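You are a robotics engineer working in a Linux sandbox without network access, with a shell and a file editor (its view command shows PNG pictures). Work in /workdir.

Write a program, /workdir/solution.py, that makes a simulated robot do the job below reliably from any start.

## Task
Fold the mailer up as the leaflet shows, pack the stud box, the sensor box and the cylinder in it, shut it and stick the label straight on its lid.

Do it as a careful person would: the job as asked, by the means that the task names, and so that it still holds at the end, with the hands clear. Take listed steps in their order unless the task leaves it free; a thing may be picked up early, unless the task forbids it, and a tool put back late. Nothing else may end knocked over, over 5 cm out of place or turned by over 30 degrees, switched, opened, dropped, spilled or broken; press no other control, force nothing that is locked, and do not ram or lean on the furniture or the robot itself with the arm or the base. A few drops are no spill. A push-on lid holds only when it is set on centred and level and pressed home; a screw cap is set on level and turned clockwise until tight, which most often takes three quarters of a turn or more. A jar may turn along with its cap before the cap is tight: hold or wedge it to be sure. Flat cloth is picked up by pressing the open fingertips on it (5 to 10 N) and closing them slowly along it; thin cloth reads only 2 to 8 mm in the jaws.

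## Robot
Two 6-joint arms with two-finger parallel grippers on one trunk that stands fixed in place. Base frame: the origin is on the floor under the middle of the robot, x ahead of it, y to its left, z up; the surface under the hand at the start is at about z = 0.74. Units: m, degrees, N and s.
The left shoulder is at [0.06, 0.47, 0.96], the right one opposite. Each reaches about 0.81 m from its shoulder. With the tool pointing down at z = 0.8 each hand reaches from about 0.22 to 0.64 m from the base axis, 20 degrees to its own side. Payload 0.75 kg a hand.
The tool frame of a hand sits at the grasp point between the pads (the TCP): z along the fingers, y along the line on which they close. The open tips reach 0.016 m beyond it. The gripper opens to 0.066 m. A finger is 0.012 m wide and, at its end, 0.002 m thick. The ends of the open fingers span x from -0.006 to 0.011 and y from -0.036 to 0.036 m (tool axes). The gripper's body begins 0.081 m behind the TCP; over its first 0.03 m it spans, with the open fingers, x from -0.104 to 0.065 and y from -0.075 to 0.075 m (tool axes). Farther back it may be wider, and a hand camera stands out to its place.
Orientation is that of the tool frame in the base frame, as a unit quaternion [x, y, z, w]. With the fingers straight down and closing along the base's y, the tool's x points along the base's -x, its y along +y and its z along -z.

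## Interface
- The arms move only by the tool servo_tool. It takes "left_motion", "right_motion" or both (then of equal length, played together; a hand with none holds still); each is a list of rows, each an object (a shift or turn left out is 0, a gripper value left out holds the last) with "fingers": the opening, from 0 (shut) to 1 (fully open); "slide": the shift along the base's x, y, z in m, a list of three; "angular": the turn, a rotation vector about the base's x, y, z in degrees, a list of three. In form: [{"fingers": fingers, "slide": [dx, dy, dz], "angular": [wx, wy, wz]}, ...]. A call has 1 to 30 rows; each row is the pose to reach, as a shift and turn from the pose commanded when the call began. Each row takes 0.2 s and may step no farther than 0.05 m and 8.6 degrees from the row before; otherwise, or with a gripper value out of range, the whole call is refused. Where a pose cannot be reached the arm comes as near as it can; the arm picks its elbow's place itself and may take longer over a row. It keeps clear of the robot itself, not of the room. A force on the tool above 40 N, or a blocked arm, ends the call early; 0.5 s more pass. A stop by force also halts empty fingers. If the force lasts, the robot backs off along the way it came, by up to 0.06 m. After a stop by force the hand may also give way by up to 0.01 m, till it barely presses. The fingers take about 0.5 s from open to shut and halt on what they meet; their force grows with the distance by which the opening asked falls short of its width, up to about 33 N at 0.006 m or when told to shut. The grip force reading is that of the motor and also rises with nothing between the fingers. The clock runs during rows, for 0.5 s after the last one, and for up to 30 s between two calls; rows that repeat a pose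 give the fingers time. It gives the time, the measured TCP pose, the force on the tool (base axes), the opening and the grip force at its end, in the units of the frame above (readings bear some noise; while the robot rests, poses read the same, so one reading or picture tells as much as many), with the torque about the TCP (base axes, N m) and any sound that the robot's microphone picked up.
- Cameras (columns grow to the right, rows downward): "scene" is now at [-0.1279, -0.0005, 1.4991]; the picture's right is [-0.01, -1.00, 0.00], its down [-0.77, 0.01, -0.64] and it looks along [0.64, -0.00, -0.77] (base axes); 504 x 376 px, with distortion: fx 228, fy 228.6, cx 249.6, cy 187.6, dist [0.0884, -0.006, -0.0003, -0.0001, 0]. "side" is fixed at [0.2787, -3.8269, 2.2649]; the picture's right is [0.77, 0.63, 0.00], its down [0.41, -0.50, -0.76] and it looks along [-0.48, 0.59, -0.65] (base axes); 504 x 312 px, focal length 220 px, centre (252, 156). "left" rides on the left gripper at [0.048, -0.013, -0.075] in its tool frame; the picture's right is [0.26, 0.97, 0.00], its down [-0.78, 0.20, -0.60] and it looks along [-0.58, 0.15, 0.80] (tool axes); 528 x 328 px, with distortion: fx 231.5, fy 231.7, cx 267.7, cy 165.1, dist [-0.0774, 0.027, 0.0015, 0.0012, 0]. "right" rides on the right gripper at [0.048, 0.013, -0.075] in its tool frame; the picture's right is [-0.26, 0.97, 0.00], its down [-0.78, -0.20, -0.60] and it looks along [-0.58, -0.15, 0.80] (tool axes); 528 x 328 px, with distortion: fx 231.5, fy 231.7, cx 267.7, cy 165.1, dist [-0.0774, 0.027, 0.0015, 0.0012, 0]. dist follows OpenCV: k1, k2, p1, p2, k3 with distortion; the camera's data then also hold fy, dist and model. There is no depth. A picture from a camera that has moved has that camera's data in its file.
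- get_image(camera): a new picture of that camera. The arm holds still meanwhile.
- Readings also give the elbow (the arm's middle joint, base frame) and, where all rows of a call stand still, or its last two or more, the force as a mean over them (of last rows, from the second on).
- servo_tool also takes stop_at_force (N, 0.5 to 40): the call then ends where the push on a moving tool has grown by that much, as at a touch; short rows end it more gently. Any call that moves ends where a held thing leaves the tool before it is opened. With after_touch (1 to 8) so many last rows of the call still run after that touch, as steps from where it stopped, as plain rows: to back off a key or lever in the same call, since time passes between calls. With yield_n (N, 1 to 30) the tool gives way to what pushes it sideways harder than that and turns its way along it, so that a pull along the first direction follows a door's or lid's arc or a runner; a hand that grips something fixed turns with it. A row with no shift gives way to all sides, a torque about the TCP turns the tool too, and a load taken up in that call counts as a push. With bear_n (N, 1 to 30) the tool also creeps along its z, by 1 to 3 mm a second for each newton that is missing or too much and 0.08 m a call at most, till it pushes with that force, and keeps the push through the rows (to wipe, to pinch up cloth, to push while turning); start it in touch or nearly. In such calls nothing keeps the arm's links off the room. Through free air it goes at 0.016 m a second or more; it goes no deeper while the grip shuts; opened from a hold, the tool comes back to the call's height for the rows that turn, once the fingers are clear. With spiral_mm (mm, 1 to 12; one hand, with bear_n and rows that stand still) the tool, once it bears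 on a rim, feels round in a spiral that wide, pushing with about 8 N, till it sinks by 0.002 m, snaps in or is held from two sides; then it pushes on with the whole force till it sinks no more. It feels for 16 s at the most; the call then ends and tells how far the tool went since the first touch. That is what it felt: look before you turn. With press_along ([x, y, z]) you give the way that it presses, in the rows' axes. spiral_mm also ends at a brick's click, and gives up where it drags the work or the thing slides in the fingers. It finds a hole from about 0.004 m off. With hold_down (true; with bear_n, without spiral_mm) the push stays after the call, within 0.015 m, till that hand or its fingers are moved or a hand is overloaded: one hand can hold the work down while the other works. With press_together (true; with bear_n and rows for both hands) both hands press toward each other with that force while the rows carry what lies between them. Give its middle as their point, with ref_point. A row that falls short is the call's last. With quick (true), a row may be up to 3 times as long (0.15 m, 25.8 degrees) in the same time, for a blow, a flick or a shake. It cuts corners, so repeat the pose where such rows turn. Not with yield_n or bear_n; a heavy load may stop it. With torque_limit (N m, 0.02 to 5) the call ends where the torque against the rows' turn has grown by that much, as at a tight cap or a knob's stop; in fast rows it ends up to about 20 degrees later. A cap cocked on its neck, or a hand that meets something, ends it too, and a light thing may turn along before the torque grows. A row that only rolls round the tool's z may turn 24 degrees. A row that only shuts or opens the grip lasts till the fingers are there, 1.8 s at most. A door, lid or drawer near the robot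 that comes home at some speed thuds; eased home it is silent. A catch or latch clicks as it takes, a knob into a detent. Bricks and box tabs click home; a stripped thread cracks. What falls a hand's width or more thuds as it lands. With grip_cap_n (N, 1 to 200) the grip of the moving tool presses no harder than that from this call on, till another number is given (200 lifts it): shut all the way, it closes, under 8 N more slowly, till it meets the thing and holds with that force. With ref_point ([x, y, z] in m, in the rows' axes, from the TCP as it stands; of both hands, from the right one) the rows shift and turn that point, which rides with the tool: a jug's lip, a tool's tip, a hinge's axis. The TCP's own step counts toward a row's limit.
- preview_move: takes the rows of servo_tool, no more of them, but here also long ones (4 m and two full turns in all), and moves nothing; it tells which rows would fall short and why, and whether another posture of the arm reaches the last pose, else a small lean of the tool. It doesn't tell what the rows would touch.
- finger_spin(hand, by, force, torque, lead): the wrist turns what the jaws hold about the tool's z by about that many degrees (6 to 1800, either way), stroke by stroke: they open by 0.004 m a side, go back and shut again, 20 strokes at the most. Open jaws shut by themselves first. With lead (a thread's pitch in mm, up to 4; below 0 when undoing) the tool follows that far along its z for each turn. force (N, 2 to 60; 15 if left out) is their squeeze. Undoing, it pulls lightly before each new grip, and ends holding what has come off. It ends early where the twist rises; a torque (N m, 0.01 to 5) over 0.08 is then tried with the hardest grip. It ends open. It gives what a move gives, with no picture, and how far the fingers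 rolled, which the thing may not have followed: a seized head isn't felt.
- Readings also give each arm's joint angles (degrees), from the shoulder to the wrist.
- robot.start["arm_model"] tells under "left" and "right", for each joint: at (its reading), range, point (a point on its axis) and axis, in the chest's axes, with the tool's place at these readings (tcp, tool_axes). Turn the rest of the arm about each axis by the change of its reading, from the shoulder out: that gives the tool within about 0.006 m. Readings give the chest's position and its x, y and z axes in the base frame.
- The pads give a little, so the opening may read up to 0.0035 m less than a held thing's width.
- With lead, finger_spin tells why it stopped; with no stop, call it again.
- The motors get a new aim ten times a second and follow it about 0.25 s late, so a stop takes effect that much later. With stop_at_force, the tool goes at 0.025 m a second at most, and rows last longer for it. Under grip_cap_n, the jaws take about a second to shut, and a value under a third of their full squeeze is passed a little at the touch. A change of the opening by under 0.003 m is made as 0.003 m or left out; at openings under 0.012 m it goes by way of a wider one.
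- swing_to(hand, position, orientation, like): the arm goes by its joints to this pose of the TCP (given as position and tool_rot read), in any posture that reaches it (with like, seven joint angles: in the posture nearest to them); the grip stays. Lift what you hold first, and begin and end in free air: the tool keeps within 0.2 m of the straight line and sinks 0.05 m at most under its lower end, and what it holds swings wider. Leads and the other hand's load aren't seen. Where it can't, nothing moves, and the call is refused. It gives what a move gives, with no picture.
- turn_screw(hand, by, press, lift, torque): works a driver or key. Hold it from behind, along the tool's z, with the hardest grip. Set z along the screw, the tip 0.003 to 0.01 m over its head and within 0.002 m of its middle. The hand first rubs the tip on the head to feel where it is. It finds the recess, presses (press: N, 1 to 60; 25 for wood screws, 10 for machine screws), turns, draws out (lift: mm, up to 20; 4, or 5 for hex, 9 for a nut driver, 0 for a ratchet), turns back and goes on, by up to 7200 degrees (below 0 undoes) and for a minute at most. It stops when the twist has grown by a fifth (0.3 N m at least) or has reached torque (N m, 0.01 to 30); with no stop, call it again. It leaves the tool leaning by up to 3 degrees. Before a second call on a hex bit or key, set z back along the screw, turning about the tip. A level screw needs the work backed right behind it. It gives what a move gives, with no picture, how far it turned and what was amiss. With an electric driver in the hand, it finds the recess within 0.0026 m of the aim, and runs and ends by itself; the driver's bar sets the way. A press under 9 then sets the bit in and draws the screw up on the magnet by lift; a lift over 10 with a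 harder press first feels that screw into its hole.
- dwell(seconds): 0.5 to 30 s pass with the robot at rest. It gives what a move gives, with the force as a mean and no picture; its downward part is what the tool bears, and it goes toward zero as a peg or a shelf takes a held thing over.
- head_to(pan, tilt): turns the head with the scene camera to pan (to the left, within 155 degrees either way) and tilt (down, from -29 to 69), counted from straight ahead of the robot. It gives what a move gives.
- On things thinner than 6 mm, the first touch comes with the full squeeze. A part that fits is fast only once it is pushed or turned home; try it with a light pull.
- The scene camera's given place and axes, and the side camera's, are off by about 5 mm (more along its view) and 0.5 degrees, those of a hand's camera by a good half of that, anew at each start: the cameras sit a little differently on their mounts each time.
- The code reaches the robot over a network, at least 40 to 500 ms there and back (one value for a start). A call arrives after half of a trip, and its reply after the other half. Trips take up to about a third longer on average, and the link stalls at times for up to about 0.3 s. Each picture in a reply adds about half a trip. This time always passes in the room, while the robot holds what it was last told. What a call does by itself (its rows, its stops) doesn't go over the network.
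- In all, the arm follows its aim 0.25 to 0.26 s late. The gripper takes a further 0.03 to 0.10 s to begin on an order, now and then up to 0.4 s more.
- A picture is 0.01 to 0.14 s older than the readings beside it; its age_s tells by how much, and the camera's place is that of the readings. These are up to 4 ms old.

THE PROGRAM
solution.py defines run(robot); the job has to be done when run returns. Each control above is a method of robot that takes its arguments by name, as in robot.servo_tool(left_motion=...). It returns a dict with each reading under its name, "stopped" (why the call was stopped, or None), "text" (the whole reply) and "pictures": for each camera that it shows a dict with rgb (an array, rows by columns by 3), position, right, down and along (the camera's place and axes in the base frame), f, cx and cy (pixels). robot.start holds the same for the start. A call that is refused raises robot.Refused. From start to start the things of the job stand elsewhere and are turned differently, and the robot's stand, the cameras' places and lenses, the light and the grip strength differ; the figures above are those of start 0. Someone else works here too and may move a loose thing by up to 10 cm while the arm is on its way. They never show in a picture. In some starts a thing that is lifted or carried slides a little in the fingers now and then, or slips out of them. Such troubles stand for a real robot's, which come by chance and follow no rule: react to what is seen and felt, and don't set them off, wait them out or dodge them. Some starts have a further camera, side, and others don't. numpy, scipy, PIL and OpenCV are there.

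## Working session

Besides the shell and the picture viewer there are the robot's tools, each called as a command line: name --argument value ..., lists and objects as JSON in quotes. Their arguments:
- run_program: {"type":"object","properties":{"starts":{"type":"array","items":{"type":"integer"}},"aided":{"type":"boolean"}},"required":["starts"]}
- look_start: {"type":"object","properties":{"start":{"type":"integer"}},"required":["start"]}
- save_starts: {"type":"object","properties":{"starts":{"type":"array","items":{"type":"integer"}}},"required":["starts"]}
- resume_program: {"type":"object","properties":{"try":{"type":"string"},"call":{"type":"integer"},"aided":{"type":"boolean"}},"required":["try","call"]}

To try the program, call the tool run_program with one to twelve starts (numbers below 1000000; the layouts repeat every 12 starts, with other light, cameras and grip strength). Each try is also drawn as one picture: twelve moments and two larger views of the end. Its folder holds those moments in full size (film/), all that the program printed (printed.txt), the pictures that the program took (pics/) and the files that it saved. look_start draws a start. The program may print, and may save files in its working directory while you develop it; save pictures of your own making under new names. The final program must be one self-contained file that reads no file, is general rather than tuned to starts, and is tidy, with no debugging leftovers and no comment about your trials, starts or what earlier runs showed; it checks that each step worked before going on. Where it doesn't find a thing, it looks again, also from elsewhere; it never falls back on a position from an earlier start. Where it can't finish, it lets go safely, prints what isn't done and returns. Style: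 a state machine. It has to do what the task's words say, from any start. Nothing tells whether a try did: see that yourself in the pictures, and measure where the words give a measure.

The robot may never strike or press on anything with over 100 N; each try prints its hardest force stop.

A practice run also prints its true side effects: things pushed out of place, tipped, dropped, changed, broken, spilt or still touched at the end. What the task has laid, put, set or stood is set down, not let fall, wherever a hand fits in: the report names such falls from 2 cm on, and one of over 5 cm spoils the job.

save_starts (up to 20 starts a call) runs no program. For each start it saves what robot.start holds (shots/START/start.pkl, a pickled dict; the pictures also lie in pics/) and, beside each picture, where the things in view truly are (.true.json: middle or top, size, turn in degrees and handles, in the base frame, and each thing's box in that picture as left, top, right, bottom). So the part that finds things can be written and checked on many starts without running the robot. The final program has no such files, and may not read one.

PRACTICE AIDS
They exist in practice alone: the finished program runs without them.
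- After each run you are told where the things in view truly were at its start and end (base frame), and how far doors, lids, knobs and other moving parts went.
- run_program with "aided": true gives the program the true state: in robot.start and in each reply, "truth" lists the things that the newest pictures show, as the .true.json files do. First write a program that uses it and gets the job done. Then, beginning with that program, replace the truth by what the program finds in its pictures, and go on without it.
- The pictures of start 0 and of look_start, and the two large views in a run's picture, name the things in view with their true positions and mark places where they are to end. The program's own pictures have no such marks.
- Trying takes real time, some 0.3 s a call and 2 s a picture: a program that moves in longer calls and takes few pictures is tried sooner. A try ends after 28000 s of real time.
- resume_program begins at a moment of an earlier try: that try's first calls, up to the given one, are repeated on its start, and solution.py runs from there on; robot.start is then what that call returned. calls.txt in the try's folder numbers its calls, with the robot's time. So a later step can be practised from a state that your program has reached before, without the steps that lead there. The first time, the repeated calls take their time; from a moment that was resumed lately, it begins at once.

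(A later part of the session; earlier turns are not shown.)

```bash
cd /workdir && cat src/60_fold.py
```

```text
# ---------------------------------------------------------------- folding the end walls

AHEAD = np.array([1.0, 0.0])
BACK_FOOT = np.array([56.5, 86, CARD / 2])        # points on the creases of the flat blank
LID_HINGE = np.array([119.5, 100, CARD / 2])
FRONT_FOOT = np.array([-56.5, -52, CARD / 2])


def strut(outward, angles, push, lift):
    """The loads with which a fingertip carries a caught edge round its crease."""
    return np.array([polar(NO_LOAD, outward, -push, a) + polar(NO_LOAD, outward, lift, a + 90) for a in angles])


def lift_lid(hand):
    """Catches the flat lid at its corner and bends it up, so that it stays clear of the bench."""
    edge, outward, axes = np.array([218.5, 101]), unit([163, 58]), rot('z', 30) @ attitude(-90, 9, 12)
    at, angles = pad(axes, outward, 38), range(4, 77, 4)
    hand.lift_edge(edge, outward, axes, 38, [(polar(LID_HINGE, AHEAD, 97, a), rot('y', -0.2 * a) @ axes) for a in angles],
                   strut(AHEAD, angles, 8, 2) - [0, 2.5, 0])
    hand.go(*[(polar(LID_HINGE + [0, y, 0], AHEAD, r, a), rot('y', -15) @ axes) for r, a, y in ((99, 68, 1), (135, 68, 7))],
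            at=at, load=[NO_LOAD] * 5)


def lid_axes(angle, steep=65, tilt=0):
    """Tool axes for a finger on either face of the lid, which stands at an angle to the bench."""
    return rot('y', -angle) @ rot('z', -steep) @ rot('x', tilt) @ pointing([0, -1, 0], [-1, 0, 0])


def at_lid(back, lid, x=204, y=86, lift=0, twist=0, **slant):
    return on_panel('lid', {'back': back, 'lid': lid}, x, y, lift), lid_axes(back + lid - twist, **slant)


def pinch_lid(hand, back, lid):
    """Slips one finger under the lifted lid's corner and takes that corner by its faces."""
    low, raised = {'steep': 35, 'tilt': np.interp(back + lid, [35, 70], [30, 10])}, max(back, 15)
    hand.travel(*at_lid(back, lid, 235, 165, 70, **low), 66)
    hand.go(at_lid(back, lid, 230, 150, 10, **low), at_lid(back, lid, 205, 105, 10, **low),
            at_lid(raised - 7, 67 - raised, 205, 100, 25, steep=45, tilt=15), at_lid(raised, 77 - raised, 203, 86, 15))
    hand.grip(0, rows=5)


def raise_back_wall(hand):
    """Pulls the pinched lid taut and tips it back, so that the wall under it swings up and over."""
    hand.go(*[(polar(BACK_FOOT, AHEAD, radius, angle), lid_axes(slope)) for angle, radius, slope in
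              ((62, 148, 72), (66, 162, 60), (69, 162, 48), (72, 159, 42), (76, 152, 40), (82, 140, 42))], speed=60)


def crease_back_wall(hand):
    """Bends the wall as far as its ears allow, so that it stays nearly upright."""
    hand.go(at_lid(138, -72), speed=80)
    hand.go(at_lid(150, -84), speed=80, load=[0, 0, -10])
    hand.hands.dwell(10)
    hand.go(at_lid(138, -78), speed=80, load=NO_LOAD)
    hand.go(at_lid(120, -68), at_lid(102, -54), at_lid(88, -44), speed=80)
    hand.grip(45)
    hand.go(at_lid(88, -44, 210, 170))


def lift_front_wall(hand):
    """Catches the rim of the flat front wall and bends it up, so that it stays clear of the bench."""
    axes, angles = attitude(-92, -10, 4), range(4, 85, 4)
    at = pad(axes, -AHEAD, 42)
    hand.lift_edge([-119.5, -52], -AHEAD, axes, 42, [(polar(FRONT_FOOT, -AHEAD, 61, a), axes) for a in angles],
                   strut(-AHEAD, angles, 11, 3))
    hand.go(*[(polar(FRONT_FOOT, -AHEAD, r, a), axes) for r, a in ((61, 70), (62, 52), (74, 38), (90, 50))], at=at, load=[NO_LOAD] * 5)


def push_front_wall(hand):
    """Bends the lifted front wall as far as its ears allow, with a fingertip that goes round its crease."""
    def touch(radius, angle):
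        axes = attitude(*[np.interp(angle, [20, 100], ends) for ends in ((-90, -70), (-11, -32), (12, 15))])
        opening = np.interp(angle, [40, 110], [62, 18])
        return polar(FRONT_FOOT - [0, 20, 0], -AHEAD, radius, angle) + axes @ (TIP - pad(axes, -AHEAD, opening)) / MM, axes, opening

    def sweep(*steps, push=0.0):
        hand.sweep(*[touch(*step) for step in steps], speed=80, load=strut(-AHEAD, [a for _, a in steps], 0, push))

    hand.travel(*touch(90, 45))
    sweep((90, 35), (76, 12), (60, 20))
    sweep(*[(55, a) for a in range(30, 135, 12)], push=2.5)
    sweep((55, 138), (55, 146), (55, 151), push=11)
    hand.hands.dwell(10)
    sweep((55, 140), (55, 120), (58, 90), (62, 60), (85, 60), (110, 70))


# ---------------------------------------------------------------- folding the side walls

SIDE_FOOT = np.array([0, 98.2, CARD / 2])
SIDE_RIDGE = np.array([0, 168.1, CARD / 2])


def on_inner_wall(outer, rolled, depth):
    """A point on the far face of the left inner wall, `depth` from its crease; `rolled` is both upper creases' sum."""
    top = min(0.7 * rolled, 90)
    return on_panel('left inner', {'left outer': outer, 'left top': top, 'left inner': rolled - top}, 0, 168.1 + depth, -2)


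def fold_ear(hand, end, wall, wall_pushed):
    """Bends an ear far inward with the shut fingers, so that it stays in."""
    s, name = (1 if end == 'back' else -1), 'left %s ear' % end

    def touch(angle):
        folds = {end: np.interp(angle, [-20, 50, 120], [wall, *wall_pushed]), name: angle}
        return (on_panel(name, folds, s * 90, 135, -5),
                attitude(-90, np.interp(angle, [60, 150], [0, -8 * s]), np.interp(angle, [0, 60], [30 + 5 * s, 35])))

    point, axes = touch(-42)
    hand.travel(point + [0, 35, 30], axes, 0)
    hand.go((point + [0, 22, 0], axes), (point, axes))
    hand.go(*[touch(a) for a in (-20, 0, 20, 40, 60, 75, 90, 105, 120, 130, 140, 152)], speed=80)
    hand.hands.dwell(3)
    point, axes = touch(65)
    hand.go(*[touch(a) for a in (130, 110, 90, 70)], (point + [0, 40, 25], axes), (point + [0, 45, 50], axes))


def astride(lean=0):
    """Tool axes for a finger on either side of a side wall, with the wrist leaning outward and away from the lid."""
    return rot('y', -12) @ attitude(0, 0, lean)


def upright_end_wall(hand, end, wall, ear):
    """Takes an end wall by its folded ear and presses that ear down on the floor, which stands the wall upright."""
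    s, name = (1 if end == 'back' else -1), 'left %s ear' % end

    def at_ear(wall, ear, rise=0):
        axes = rot('y', s * (90 - wall) - 13 * (1 + s)) @ DOWN
        return on_panel(name, {end: wall, name: ear}, s * 88, 128) - rise * axes[:, 2], axes

    hand.travel(*at_ear(wall, ear, 50), 36)
    hand.settle()
    hand.go(at_ear(wall, ear))
    hand.sweep((*at_ear(wall, 90), 0), speed=5)
    hand.grip(0)
    if hand.opening() < 1:
        raise Trouble('the %s ear could not be gripped' % end)
    hand.go(at_ear((wall + 91) / 2, 90), at_ear(91, 90), speed=20, load=[NO_LOAD, [0, 0, -10]])


def lift_inner_wall(hand):
    """Catches the rim of a flat inner wall and bends it up, so that it stays clear of the bench."""
    axes, centre, angles = attitude(0, 0, 11), SIDE_RIDGE - [0, 1.5, 0], range(4, 89, 4)
    at = pad(axes, OUTWARD, 42)
    hand.lift_edge([0, 230], OUTWARD, axes, 42, [(polar(centre, OUTWARD, 60.5, a), axes) for a in angles],
                   strut(OUTWARD, angles, 8, 2))
    hand.go(*[(polar(centre, OUTWARD, r, a), axes) for r, a in ((61, 78), (62, 65), (66, 50), (85, 48))], at=at, load=[NO_LOAD] * 5)


def pinch_inner_wall(hand, angle):
    """Takes the lifted inner wall by its faces."""
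    axes, point = astride(25), polar(SIDE_RIDGE, OUTWARD, 35, angle + 6)
    opening = 2 * (polar(SIDE_RIDGE, OUTWARD, 62, angle) - point) @ axes[:, 1] + 18
    hand.travel(point - 55 * axes[:, 2], axes, opening)
    hand.settle()
    hand.go((point, axes))
    hand.sweep((polar(SIDE_RIDGE, OUTWARD, 35, 65), axes, 0), speed=15)


def crease_side_wall(hand):
    """Stands the side up by the pinched inner wall, then clamps the top strip and bends the crease under it."""
    hand.go(*[(polar(polar(SIDE_FOOT, OUTWARD, 69, a), OUTWARD, 35, 65 + a / 3.6), astride(25 - a / 3.6))
              for a in range(10, 91, 10)], speed=70)
    hand.grip(0, cap=4)
    hand.go(([0, 98, 63], astride()), speed=40, load=[[0, 0, -6]] * 6)
    hand.grip(0)
    hand.go(*[(polar(SIDE_FOOT, OUTWARD, 63, a), astride(lean)) for a, lean in
              ((75, -3), (60, -6), (45, -9), (30, -12), (12, -15), (30, -12), (45, -9), (60, -6), (75, -3), (88, 0),
               (70, 5), (50, 10))], speed=70, load=[NO_LOAD] * 12)
    hand.grip(44)
    hand.back_off(85)


def roll_side_wall(hand):
    """One finger pushes the inner wall up and over while the other backs the outer wall."""
    def touch(outer, rolled, depth, lean, opening=None):
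        axes, inner = astride(lean), on_inner_wall(outer, rolled, depth)
        opening = (100.2 - inner[1]) / axes[1, 1] if opening is None else opening
        return inner + axes[:, 1] * opening / 2, axes, opening

    point, axes, _ = touch(45, 50, 24, 30, 20)
    hand.travel(point + [0, 45, 60], axes, 20)
    hand.go((point + [0, 40, 0], axes))
    hand.sweep(*[touch(*step) for step in ((45, 50, 24, 30, 20), (60, 54, 24, 30, 30), (75, 58, 24, 30, 45), (88, 64, 24, 30, 50),
                                           (90, 76, 26, 30, 46), (90, 90, 29, 28), (90, 105, 32, 22), (90, 120, 34, 14),
                                           (90, 135, 37, 7), (90, 148, 42, 0))])


def squeeze_side_wall(hand):
    """Squeezes the double wall low down, which brings its tabs over their slots."""
    hand.sweep(([0, 83, 17], astride(), 36), speed=30)
    hand.sweep(([0, 95, 17], astride(), 0), speed=12)


def wipe_side_wall(hand):
    """Strokes the lightly held double wall downward, which draws its tabs into their slots."""
    hand.grip(30)
    hand.go(([0, 95, 28], astride()))
    hand.settle()
    hand.grip(0, rows=5)
    hand.grip(0, cap=6)
    hand.go(([0, 95, 8], astride()), speed=20, load=[0, 0, -10])
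    hand.relax()


def seat_side_wall(hand):
    """Presses on the top of the double wall, with the fingertips across it."""
    axes = attitude(-90, 0, -2)
    hand.grip(30)
    hand.go(([0, 95, 85], astride()))
    hand.go(([0, 93, 80], axes), opening=20)
    hand.settle()
    hand.go(([0, 93, 66], axes), speed=30)
    hand.press([0, 0, -15])
    hand.let_go([0, 0, 40])


def hold_side_wall(hand):
    """Takes a finished side wall by its faces."""
    hand.travel([0, 95, 100], astride(), 34)
    hand.go(([0, 95, 36], astride()))
    hand.settle()
    hand.grip(0, rows=5)
```

```bash
cd /workdir && cat src/90_job.py src/99_run.py
```

```text
# ---------------------------------------------------------------- the job

WATCH_FOLDING = ([0, 225, 150], attitude(-90, 0, 15))     # from where a hand's camera sees the mailer
WATCH_BOX = ([20, 235, 150], attitude(-90, 0, 35))
LOCKED_SIDE = {'outer': 90, 'top': 83, 'inner': 97, 'front ear': 90, 'back ear': 90}
FALL_BACK = {'back wall': 'square up', 'front wall': 'move up', 'left lock': 'left side', 'right lock': 'right side',
             'wings': 'flap', 'shut': 'flap'}
MOST_VISITS, MOST_TROUBLES = 14, 5


class Job:
    """The state machine. Each state does one step, checks it, and gives the next state."""

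    def __init__(self, robot):
        self.hands, self.bench = Hands(robot), Bench()
        self.eyes = Eyes(self.hands, self.bench)
        self.mailer, self.folds = self.bench.mailer, self.bench.folds
        self.left, self.right, self.both = (Hand(self.hands, self.bench, self.mailer, *sides)
                                            for sides in (['left'], ['right'], SIDES))
        self.clicks = dict.fromkeys(SIDES, 0)     # tabs that have been heard to go home
        self.packed, self.held, self.grasp = [], None, None
        self.visits, self.troubles = collections.Counter(), collections.Counter()

    # ------------------------------------------------------------ looking

    def rest(self):
        for side in SIDES:
            self.both.travel_to(side, rest_pose(side), 66)

    def overview(self, side, *others):
        views = []
        for pose in overview_poses(side):
            self.both.travel_to(side, pose, 66)
            views += [self.eyes.shoot(name) for name in (side, *others)]
        return views

    def search(self, what, find, *sides):
        """Seeks a thing from the head, then from above with each hand in turn."""
        place = find([self.eyes.shoot('scene')])
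        for side in sides:
            if not place:
                place = find(self.overview(side, 'scene'))
                self.both.travel_to(side, rest_pose(side))
        if not place:
            raise Trouble('the %s is not to be seen' % what)
        return place

    def find_label(self):
        self.bench.feeder = self.bench.label.place = self.search('label', self.eyes.find_label, 'right', 'left')

    def find_items(self):
        """Looks over the bench for the items that are not packed."""
        names = [name for name in ('sensor box', 'stud box', 'cylinder') if name not in self.packed]
        for name in names:
            self.bench.items[name].place = None
        for side in SIDES:
            views = self.overview(side)
            for name in names:
                self.bench.items[name].place = self.bench.items[name].place or self.eyes.find_item(name, views)
            missing = [name for name in names if not self.bench.items[name].place]
            if not missing:
                return
            self.both.travel_to(side, rest_pose(side))
        raise Trouble('the %s is not to be seen' % missing[0])

    def look(self, hand=None, **expected):
        """Looks at the mailer, from the side if a hand is given. `expected` names the folds that should have changed."""
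        expected = {name.replace('_', ' '): angle for name, angle in expected.items()}
        changed = {name: self.folds[name] for name in expected}
        self.folds.update(expected)
        if hand:
            square = Thing(Place(max(self.mailer.place.x, 0.3), self.mailer.place.y, 0))
            hand.at(square).travel(*(WATCH_BOX if self.is_locked('right') else WATCH_FOLDING), 66)
        self.eyes.see_mailer(changed)

    def is_locked(self, side):
        return side + ' outer' in self.bench.locked

    def stands(self, end):
        return self.folds['back'] > 60 and self.folds['lid'] < -25 if end == 'back' else self.folds['front'] > 72

    # ------------------------------------------------------------ moving and holding the mailer

    def station(self, x, y):
        """A place for the mailer, moved left if the flat blank would meet the feeder there."""
        corners = self.bench.feeder.world([[x, y, 0] for x in (-38, FEEDER[0][1]) for y in FEEDER[1]])
        return Place(x, max(y, corners[:, 1].max() + 0.195 + y), 0)

    def bring_to(self, goal):
        """Whether the mailer is at a place; if not, it is slid there, with a fingertip on each flat side wall."""
        start = self.mailer.place
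        way = np.array([goal.x - start.x, goal.y - start.y, 1.25 * (goal.angle - start.angle)])
        if np.all(np.abs(way) < [8 * MM, 16 * MM, 5.5]):
            return True
        places = [start.shifted(*way * f) for f in np.linspace(0, 1, 7)]

        def pose(side, place, height):
            point = place.world([0, SIGN[side] * 130, height])
            R = attitude(-90 * SIGN[side], np.clip((0.30 - point[0]) * 250, 0, 22), 20 * SIGN[side])
            return point - R @ TIP, R

        def move(legs, speed, loads=None):
            self.hands.play(self.hands.trace({s: [pose(s, *leg) for leg in legs] for s in SIDES}, speed)[0], loads=loads)

        for side in SIDES:
            self.both.travel_to(side, pose(side, start, 50), 0)
        move([(start, 12)], 0.1)
        self.both.settle()
        move([(start, CARD + 1)], 0.03)
        self.both.press([0, 1.5, -8])
        loads = {s: [self.hands[s].load + 3.5 * unit(pose(s, goal, 0)[0] - pose(s, start, 0)[0])] * 8 for s in SIDES}
        move([(place, CARD + 1) for place in places], 0.06, loads)
        self.both.let_go([0, 0, 50])
        self.mailer.place = goal
        self.look(self.both)
        return False

    def hold_down(self, hand, x, y, height, axes, opening, load, **expected):
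        """Comes down on the floor from a height and pins it."""
        before = self.mailer.place
        hand.travel([x, y, height], axes, opening)
        hand.pin(x, y, axes, opening, load)
        self.look(**expected)
        if not before.near(self.mailer.place, 12, 6):
            raise Trouble('the mailer has moved')

    def hold_floor(self, hand):
        """Pins the floor between the standing end walls; the near finger also backs the front wall."""
        self.hold_down(hand, -10, 33, 85, attitude(90, 0, 15), 54, (0, -4, -20), front=84)

    # ------------------------------------------------------------ parts of the folding

    def lift(self, hand, stroke, height, **expected):
        """Repeats a lifting stroke till the folds that it bends add up to an angle."""
        for attempt in range(5):
            if sum(self.folds[name] for name in expected) > height:
                return
            if attempt < 4:
                stroke(hand)
                self.look(None if 'front' in expected else hand, **expected)
        raise Trouble('the %s fold could not be lifted' % list(expected)[-1])

    def fold_ears(self, hand):
        for end, pushed in (('back', (7, 13)), ('front', (-3, -2))):
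            name = '%s %s ear' % (hand.side, end)
            for _ in range(3):
                if self.folds[name] < 60:
                    fold_ear(hand, end, self.folds[end], self.folds[end] + np.array(pushed))
                    self.look(hand, **{name: 82, end: self.folds[end]})
            if self.folds[name] < 60:
                raise Trouble('the %s does not stay in' % name)

    def crease_side(self, hand, holder):
        outer, top, inner = (hand.side + ' ' + part for part in ('outer', 'top', 'inner'))
        if self.folds[outer] > 25:
            return
        self.lift(hand, lift_inner_wall, 22, **{top: 18, inner: 14})
        holder.press([0, 0, -8])
        pinch_inner_wall(hand, self.folds[top] + self.folds[inner])
        if hand.opening() < 1:
            raise Trouble('the %s inner wall could not be gripped' % hand.side)
        crease_side_wall(hand)
        self.look(hand, **{outer: 45, top: 35, inner: 15})
        if self.folds[outer] <= 25:
            raise Trouble('the %s side does not stay up' % hand.side)

    def lock_side(self, hand):
        """Rolls a side wall over the ears till both its tabs are heard to go home."""
        side = hand.side
        for stroke in (roll_side_wall, squeeze_side_wall, wipe_side_wall, wipe_side_wall, squeeze_side_wall, wipe_side_wall):
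            if self.clicks[side] < 2:
                heard = self.hands.clicks
                stroke(hand)
                self.clicks[side] += self.hands.clicks - heard
        self.folds.update({side + ' ' + part: angle for part, angle in LOCKED_SIDE.items()})
        if self.clicks[side] < 2:
            self.folds.update({side + ' outer': 75, side + ' top': 60, side + ' inner': 70})
            raise Trouble('the %s wall did not lock' % side)
        self.bench.locked.update(side + ' ' + part for part in LOCKED_SIDE)
        seat_side_wall(hand)
        self.look(hand)

    # ------------------------------------------------------------ parts of the packing

    def take_item(self, name):
        """Grips an item on the bench. Gives the hand in the item's frame, and the point and tool axes of the grip."""
        thing, width = self.bench.items[name], ITEMS[name][1]
        hand = self.left.at(thing)
        for _ in range(4):
            _, x, axes = choose_item_grasp(hand, name)
            hand.travel([x, 0, 82], axes, 66)
            before, thing.place = thing.place, self.eyes.find_item(name, [self.eyes.shoot(hand.side)], thing.place)
            if not thing.place:
                raise Trouble('the %s is not where it was' % name)
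            if thing.place.near(before, 15, 12):
                hand.go(([x, 0, 30], axes), opening=width + 15)
                hand.settle()
                hand.go(([x, 0, GRIP_HEIGHT], axes), speed=50)
                hand.grip(0, cap=15, rows=5)
                if abs(hand.opening() + 1 - width) < 5:
                    self.held, hand.arm.cargo = (name, thing.place, x, axes), cargo_spheres(name, x * axes[0, 0])
                    return hand, x, axes
                hand.grip(66)
                hand.shift([0, 0, 70])
        raise Trouble('the %s could not be gripped' % name)

    def release_item(self, hand, gap):
        hand.grip(ITEMS[self.held[0]][1] + gap)
        self.held, hand.arm.cargo = None, NO_CARGO
        hand.back_off(85)

    def set_down(self, spot):
        """Sets the held item on the bench, from close above that place."""
        name, _, x, axes = self.held
        hand = self.left.at(Thing(spot))
        hand.go(([x, 0, 34], axes), ([x, 0, 16], axes), carrying=True)
        hand.settle()
        hand.go(([x, 0, GRIP_HEIGHT + 0.5], axes), speed=40)
        self.release_item(hand, 15)
        self.bench.items[name].place = self.eyes.find_item(name, [self.eyes.shoot(hand.side)], spot) or spot

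    def is_inside(self, place):
        return bool(np.all(np.abs(self.mailer.place.local(place.origin)[:2]) < [50, 85]))

    # ------------------------------------------------------------ states

    def survey(self):
        """Finds the things, and calibrates the arms and cameras on the flat blank."""
        self.rest()
        self.find_label()
        place = self.mailer.place = self.search('mailer', self.eyes.find_blank, 'left')
        views = []
        for side in SIDES:
            for pose in survey_poses(side, place):
                self.both.travel_to(side, pose)
                views.append(self.eyes.shoot(side))
            self.both.travel_to(side, rest_pose(side))
        if not place.near(self.search('mailer', self.eyes.find_blank, 'left'), 4, 1.5):
            return 'survey'
        self.eyes.calibrate(views + [self.eyes.shoot('scene')])
        self.find_label()
        return 'make room'

    def make_room(self):
        """Sets aside the items that lie where the mailer is to be folded."""
        stations, items = [self.station(x, 0.06) for x in (0.315, 0.405)], self.bench.items
        if not all(thing.place for thing in items.values()):
            self.find_items()

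        def room(name, place):
            return min(distance_to_blank(name, place, station) for station in stations)

        crowding = [name for name, thing in items.items() if room(name, thing.place) < 42]
        if not crowding:
            self.look(self.both)
            return 'square up'
        name = max(crowding, key=lambda n: choose_item_grasp(self.left.at(items[n]), n)[0])
        hand, x, axes = self.take_item(name)
        for spot in spots_near(items[name].place):
            if room(name, spot) > 55 and distance_to_blank(name, spot, self.mailer.place) > 25 and is_free(hand, name, spot, x, axes):
                hand.go(([x, 0, 34], axes), carrying=True)
                self.set_down(spot)
                return 'make room'
        raise Trouble('there is no room for the %s' % name)

    def square_up(self):
        if self.stands('back'):
            return 'move up'
        return 'back wall' if self.bring_to(self.station(0.315, 0.06)) else 'square up'

    def back_wall(self):
        self.hold_down(self.right, -15, -50, 50, attitude(-90, -12, 22), 0, (4, -1, -20))
        if self.folds['back'] < 15:
            self.lift(self.left, lift_lid, 17, lid=27)
        pinch_lid(self.left, self.folds['back'], self.folds['lid'])
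        if self.left.opening() < 1:
            raise Trouble('the lid could not be gripped')
        raise_back_wall(self.left)
        self.folds.update(back=70, lid=15)
        self.look(back=108, lid=-50)
        if self.folds['lid'] > -20:
            self.left.go(at_lid(45, 35))
            self.folds.update(back=30, lid=35)
            raise Trouble('the back wall did not swing over')
        self.left.go(at_lid(110, -60, twist=10), at_lid(128, -68, twist=5), at_lid(138, -72), speed=80)
        self.right.let_go([0, 0, 15], [-15, 160, 66])
        crease_back_wall(self.left)
        self.folds.update(back=73, lid=-48)
        self.look(self.both, back=73, lid=-48, left_back_ear=-12, right_back_ear=-12)
        if not self.stands('back'):
            raise Trouble('the back wall does not stand')
        return 'move up'

    def move_up(self):
        if self.stands('front'):
            return 'right ears'
        return 'front wall' if self.bring_to(self.station(0.405, 0.06)) else 'move up'

    def front_wall(self):
        if self.folds['front'] <= 17:
            self.hold_down(self.right, 9, 72, 50, attitude(-66, 4, 35), 0, (-7, 0, -26))
            self.lift(self.left, lift_front_wall, 17, front=30)
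            self.right.let_go([0, 0, 12])
        else:
            self.right.travel([24, 112, 50], attitude(-90, 0, 35), 18)
        self.right.pin(24, 112, attitude(-90, 0, 35), 18, load=[-2, 0, -18])
        push_front_wall(self.left)
        self.right.let_go([0, 40, 60])
        self.look(self.both, front=87, left_front_ear=-12, right_front_ear=-12)
        if not self.stands('front'):
            raise Trouble('the front wall does not stand')
        return 'right ears'

    def right_ears(self):
        self.hold_floor(self.left)
        self.fold_ears(self.right)
        self.left.let_go([0, 0, 80])
        self.left.travel(*WATCH_FOLDING, 66)
        return 'left side'

    def left_side(self):
        if self.is_locked('left'):
            return 'right side'
        self.hold_floor(self.right)
        self.fold_ears(self.left)
        self.crease_side(self.left, self.right)
        self.right.let_go([0, 0, 80])
        return 'left lock'

    def left_lock(self):
        for end in ('front', 'back'):
            ear = 'right %s ear' % end
            self.look(self.right, **{end: self.folds[end], ear: self.folds[ear]})
            upright_end_wall(self.right, end, self.folds[end], self.folds[ear])
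            self.look(**{end: 90, ear: 90})
            if end == 'back':
                self.lock_side(self.left)
            self.right.relax()
            self.right.grip(30)
            self.right.back_off(50)
        self.look(self.right, back=90, front=90)
        return 'right side'

    def right_side(self):
        if self.is_locked('right'):
            return 'pack'
        hold_side_wall(self.left)
        if self.left.opening() < 4:
            raise Trouble('the left wall could not be gripped')
        self.mailer.place = self.station(0.355, 0.11)
        self.left.go(([0, 95, 37], astride()), speed=60)
        self.left.go(([0, 95, 35], astride()), speed=30, load=[0, 0, -3])
        self.look(self.right)
        self.fold_ears(self.right)
        self.crease_side(self.right, self.left)
        return 'right lock'

    def right_lock(self):
        self.lock_side(self.right)
        self.mailer.place = Place(0.355, 0.08, 0)
        self.left.go(([0, 95, 37], astride()), speed=60)
        self.left.relax()
        self.left.grip(30)
        self.left.back_off(80)
        self.look(self.both, lid=self.folds['lid'])
        return 'pack'

    def pack(self):
        items = self.bench.items
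        if not all(thing.place for thing in items.values()):
            self.find_items()
        self.packed = [name for name in ITEMS if name in self.packed or self.is_inside(items[name].place)]
        name = next((name for name in ITEMS if name not in self.packed), None)
        if name is None:
            return 'flap'
        hand, x, axes = self.take_item(name)
        grip = grip_pose(x, axes)
        hand.go(([x, 0, 38], axes), carrying=True)
        items[name].place = None
        self.look()
        berth, axes = choose_berth(self.bench, name, self.packed, grip)
        self.left.go(*way_into_box(self.left, berth, axes), speed=150, carrying=True)
        slid, sunk = self.eyes.find_held(name, hand.side, grip)
        point = berth + [-np.sign(axes[0, 0] * grip[1][0, 0]) * slid, 0, -min(sunk, 0) / 2]
        self.left.go((point + [0, 0, 20], axes), carrying=True)
        self.left.settle()
        self.left.go((point, axes), speed=40)
        self.release_item(self.left, 7)
        there = Place(*self.mailer.place.world([4, berth[1], 0])[:2], self.mailer.place.angle, CARD * MM)
        items[name].place = self.eyes.find_item(name, [self.eyes.shoot(hand.side)], there)
        return 'pack'

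    def flap(self):
        self.look(self.both, lid=self.folds['lid'])
        if self.folds['flap'] < 55:
            fold_flap(self.left, self.folds['lid'])
            self.look(self.both, flap=72, lid=self.folds['lid'])
        if self.folds['flap'] < 55:
            raise Trouble('the flap does not stay bent')
        return 'wings'

    def wings(self):
        for stroke, angle, enough in ((bend_wings, 42, 22), (squeeze_wings, 93, 80)):
            sides = [side for side in SIDES if self.folds[side + ' wing'] < enough]
            if sides:
                stroke(Hand(self.hands, self.bench, self.mailer, *sides), self.folds['lid'])
                self.look(self.both, lid=self.folds['lid'], **{side + ' wing': angle for side in sides})
            if any(self.folds[side + ' wing'] < enough for side in sides):
                raise Trouble('a wing does not stay up')
        return 'shut'

    def shut(self):
        swing_lid(self.left, self.folds['lid'])
        self.folds.update(lid=71, flap=112)
        point, axes = on_lid_top(70)
        self.right.travel(point + [0, 35, 45], axes, 0)
        self.right.go((point, axes), speed=50)
        self.left.grip(self.left.opening() + 16)
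        self.left.shift(-100 * self.left.axes()[:, 2] + [-10, 0, 15])
        self.right.go(*[on_lid_top(lid) for lid in (76, 82, 87, 91)], speed=30)
        self.right.press([0, 0, -10])
        self.right.let_go([0, 0, 60])
        self.folds.update({'flap': 90, 'left wing': 90, 'right wing': 90})
        self.look(self.both, lid=90)
        if self.folds['lid'] < 84:
            raise Trouble('the lid does not stay shut')
        return 'take label'

    def take_label(self):
        self.rest()
        self.find_label()
        grasp, label = choose_label_grasp(self.hands, self.bench), self.bench.label
        hand = Hand(self.hands, self.bench, label, grasp.side)
        near, grip, lifted = grasp.taking()
        hand.travel(*near, 26)
        seen = self.eyes.find_label([self.eyes.shoot(grasp.side)], label.place, 20, 4 * MM)
        if not seen:
            raise Trouble('the label is not where it was')
        label.place = seen
        hand.go(grasp.step(0, back=30))
        hand.settle()
        hand.go(grip, speed=50)
        hand.grip(0, rows=5)
        if hand.opening() > 1.5:
            raise Trouble('the fingers have met the feeder')
        self.grasp = grasp
        hand.go(lifted, speed=30)
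        label.place = None
        return 'lay label'

    def lay_label(self):
        grasp, goal = self.grasp, Thing(label_goal(self.mailer.place))
        hand = Hand(self.hands, self.bench, goal, grasp.side)
        presser = (self.left if grasp.side == 'right' else self.right).at(Thing(goal.place))
        above, *down, out, away = grasp.laying()
        hand.travel(*above)
        goal.place = label_goal(MAILER.refine(self.eyes.posed, self.mailer.place, [self.eyes.shoot(grasp.side)], (10, 6, 4, 2), 2 * MM))
        hand.go(down[0])
        hand.settle()
        if not self.eyes.find_label([self.eyes.shoot('scene')], presser.thing.place.shifted(0, 0, 0, 45 * MM), 24):
            self.grasp = None
            return 'take label'
        hand.go(*down[1:], speed=25)
        presser.travel([0, 30, 50], DABBING, 50)
        dab(presser, 20)
        hand.grip(6)
        self.grasp = None
        hand.go(out, speed=25)
        hand.go(away)
        presser.let_go([0, 0, 15])
        hand.travel_to(hand.side, rest_pose(hand.side))
        for y in (0, 38, -20, -38):
            dab(presser, y)
            presser.let_go([0, 0, 15])
        return 'finish'

    def finish(self):
        self.look(self.both, lid=90)
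        goal = label_goal(self.mailer.place)
        label = self.eyes.find_label([self.eyes.shoot(name) for name in ('scene', *SIDES)], goal, 24)
        if not (label and label.near(goal, 15, 5)):
            print('not done: the label is not straight in its place on the lid')
        self.rest()
        return 'done'

    # ------------------------------------------------------------ troubles

    def let_go(self):
        """Sets down or lets go of what is held, but for the label, and draws the free hands back."""
        if self.held and self.left.opening() > 20:
            self.left.relax()
            self.left.at(Thing(self.held[1])).travel([self.held[2], 0, 34], self.held[3])
            self.set_down(self.held[1])
        elif self.held:
            self.bench.items[self.held[0]].place, self.held, self.left.arm.cargo = None, None, NO_CARGO
        for hand in (self.left, self.right):
            if not (self.grasp and self.grasp.side == hand.side):
                hand.relax()
                hand.grip(min(hand.opening() + 25, 66))
                hand.back_off(70)

    def recover(self):
        self.let_go()
        if self.mailer.place and not self.grasp:
            self.look(self.both, **{name: self.folds[name] for name in list(PANELS)[1:] if name not in self.bench.locked})

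    def give_up(self):
        self.grasp = None
        for action in (self.let_go, self.rest):
            with contextlib.suppress(Trouble, self.hands.robot.Refused):
                action()
        undone = ['the mailer is not folded up'] * (not self.is_locked('right'))
        undone += ['the %s is not packed' % name for name in ITEMS if name not in self.packed]
        undone += ['the lid is not shut'] * (not self.visits['take label']) + ['the label is not stuck on']
        print('not done: ' + '; '.join(undone))
        return 'done'

    def step(self, state):
        """Runs one state. After a trouble the hands let go and an earlier state takes over, but only so often."""
        self.visits[state] += 1
        try:
            if self.visits[state] > MOST_VISITS:
                raise Trouble('there is no headway')
            return getattr(self, state.replace(' ', '_'))()
        except (Trouble, self.hands.robot.Refused) as trouble:
            print('%s: %s' % (state, trouble))
        self.troubles[state] += 1
        if self.troubles[state] > MOST_TROUBLES:
            return self.give_up()
        with contextlib.suppress(Trouble, self.hands.robot.Refused):
            self.recover()
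        return FALL_BACK.get(state, state)


def run(robot):
    job, state = Job(robot), 'survey'
    while state != 'done':
        state = job.step(state)
```

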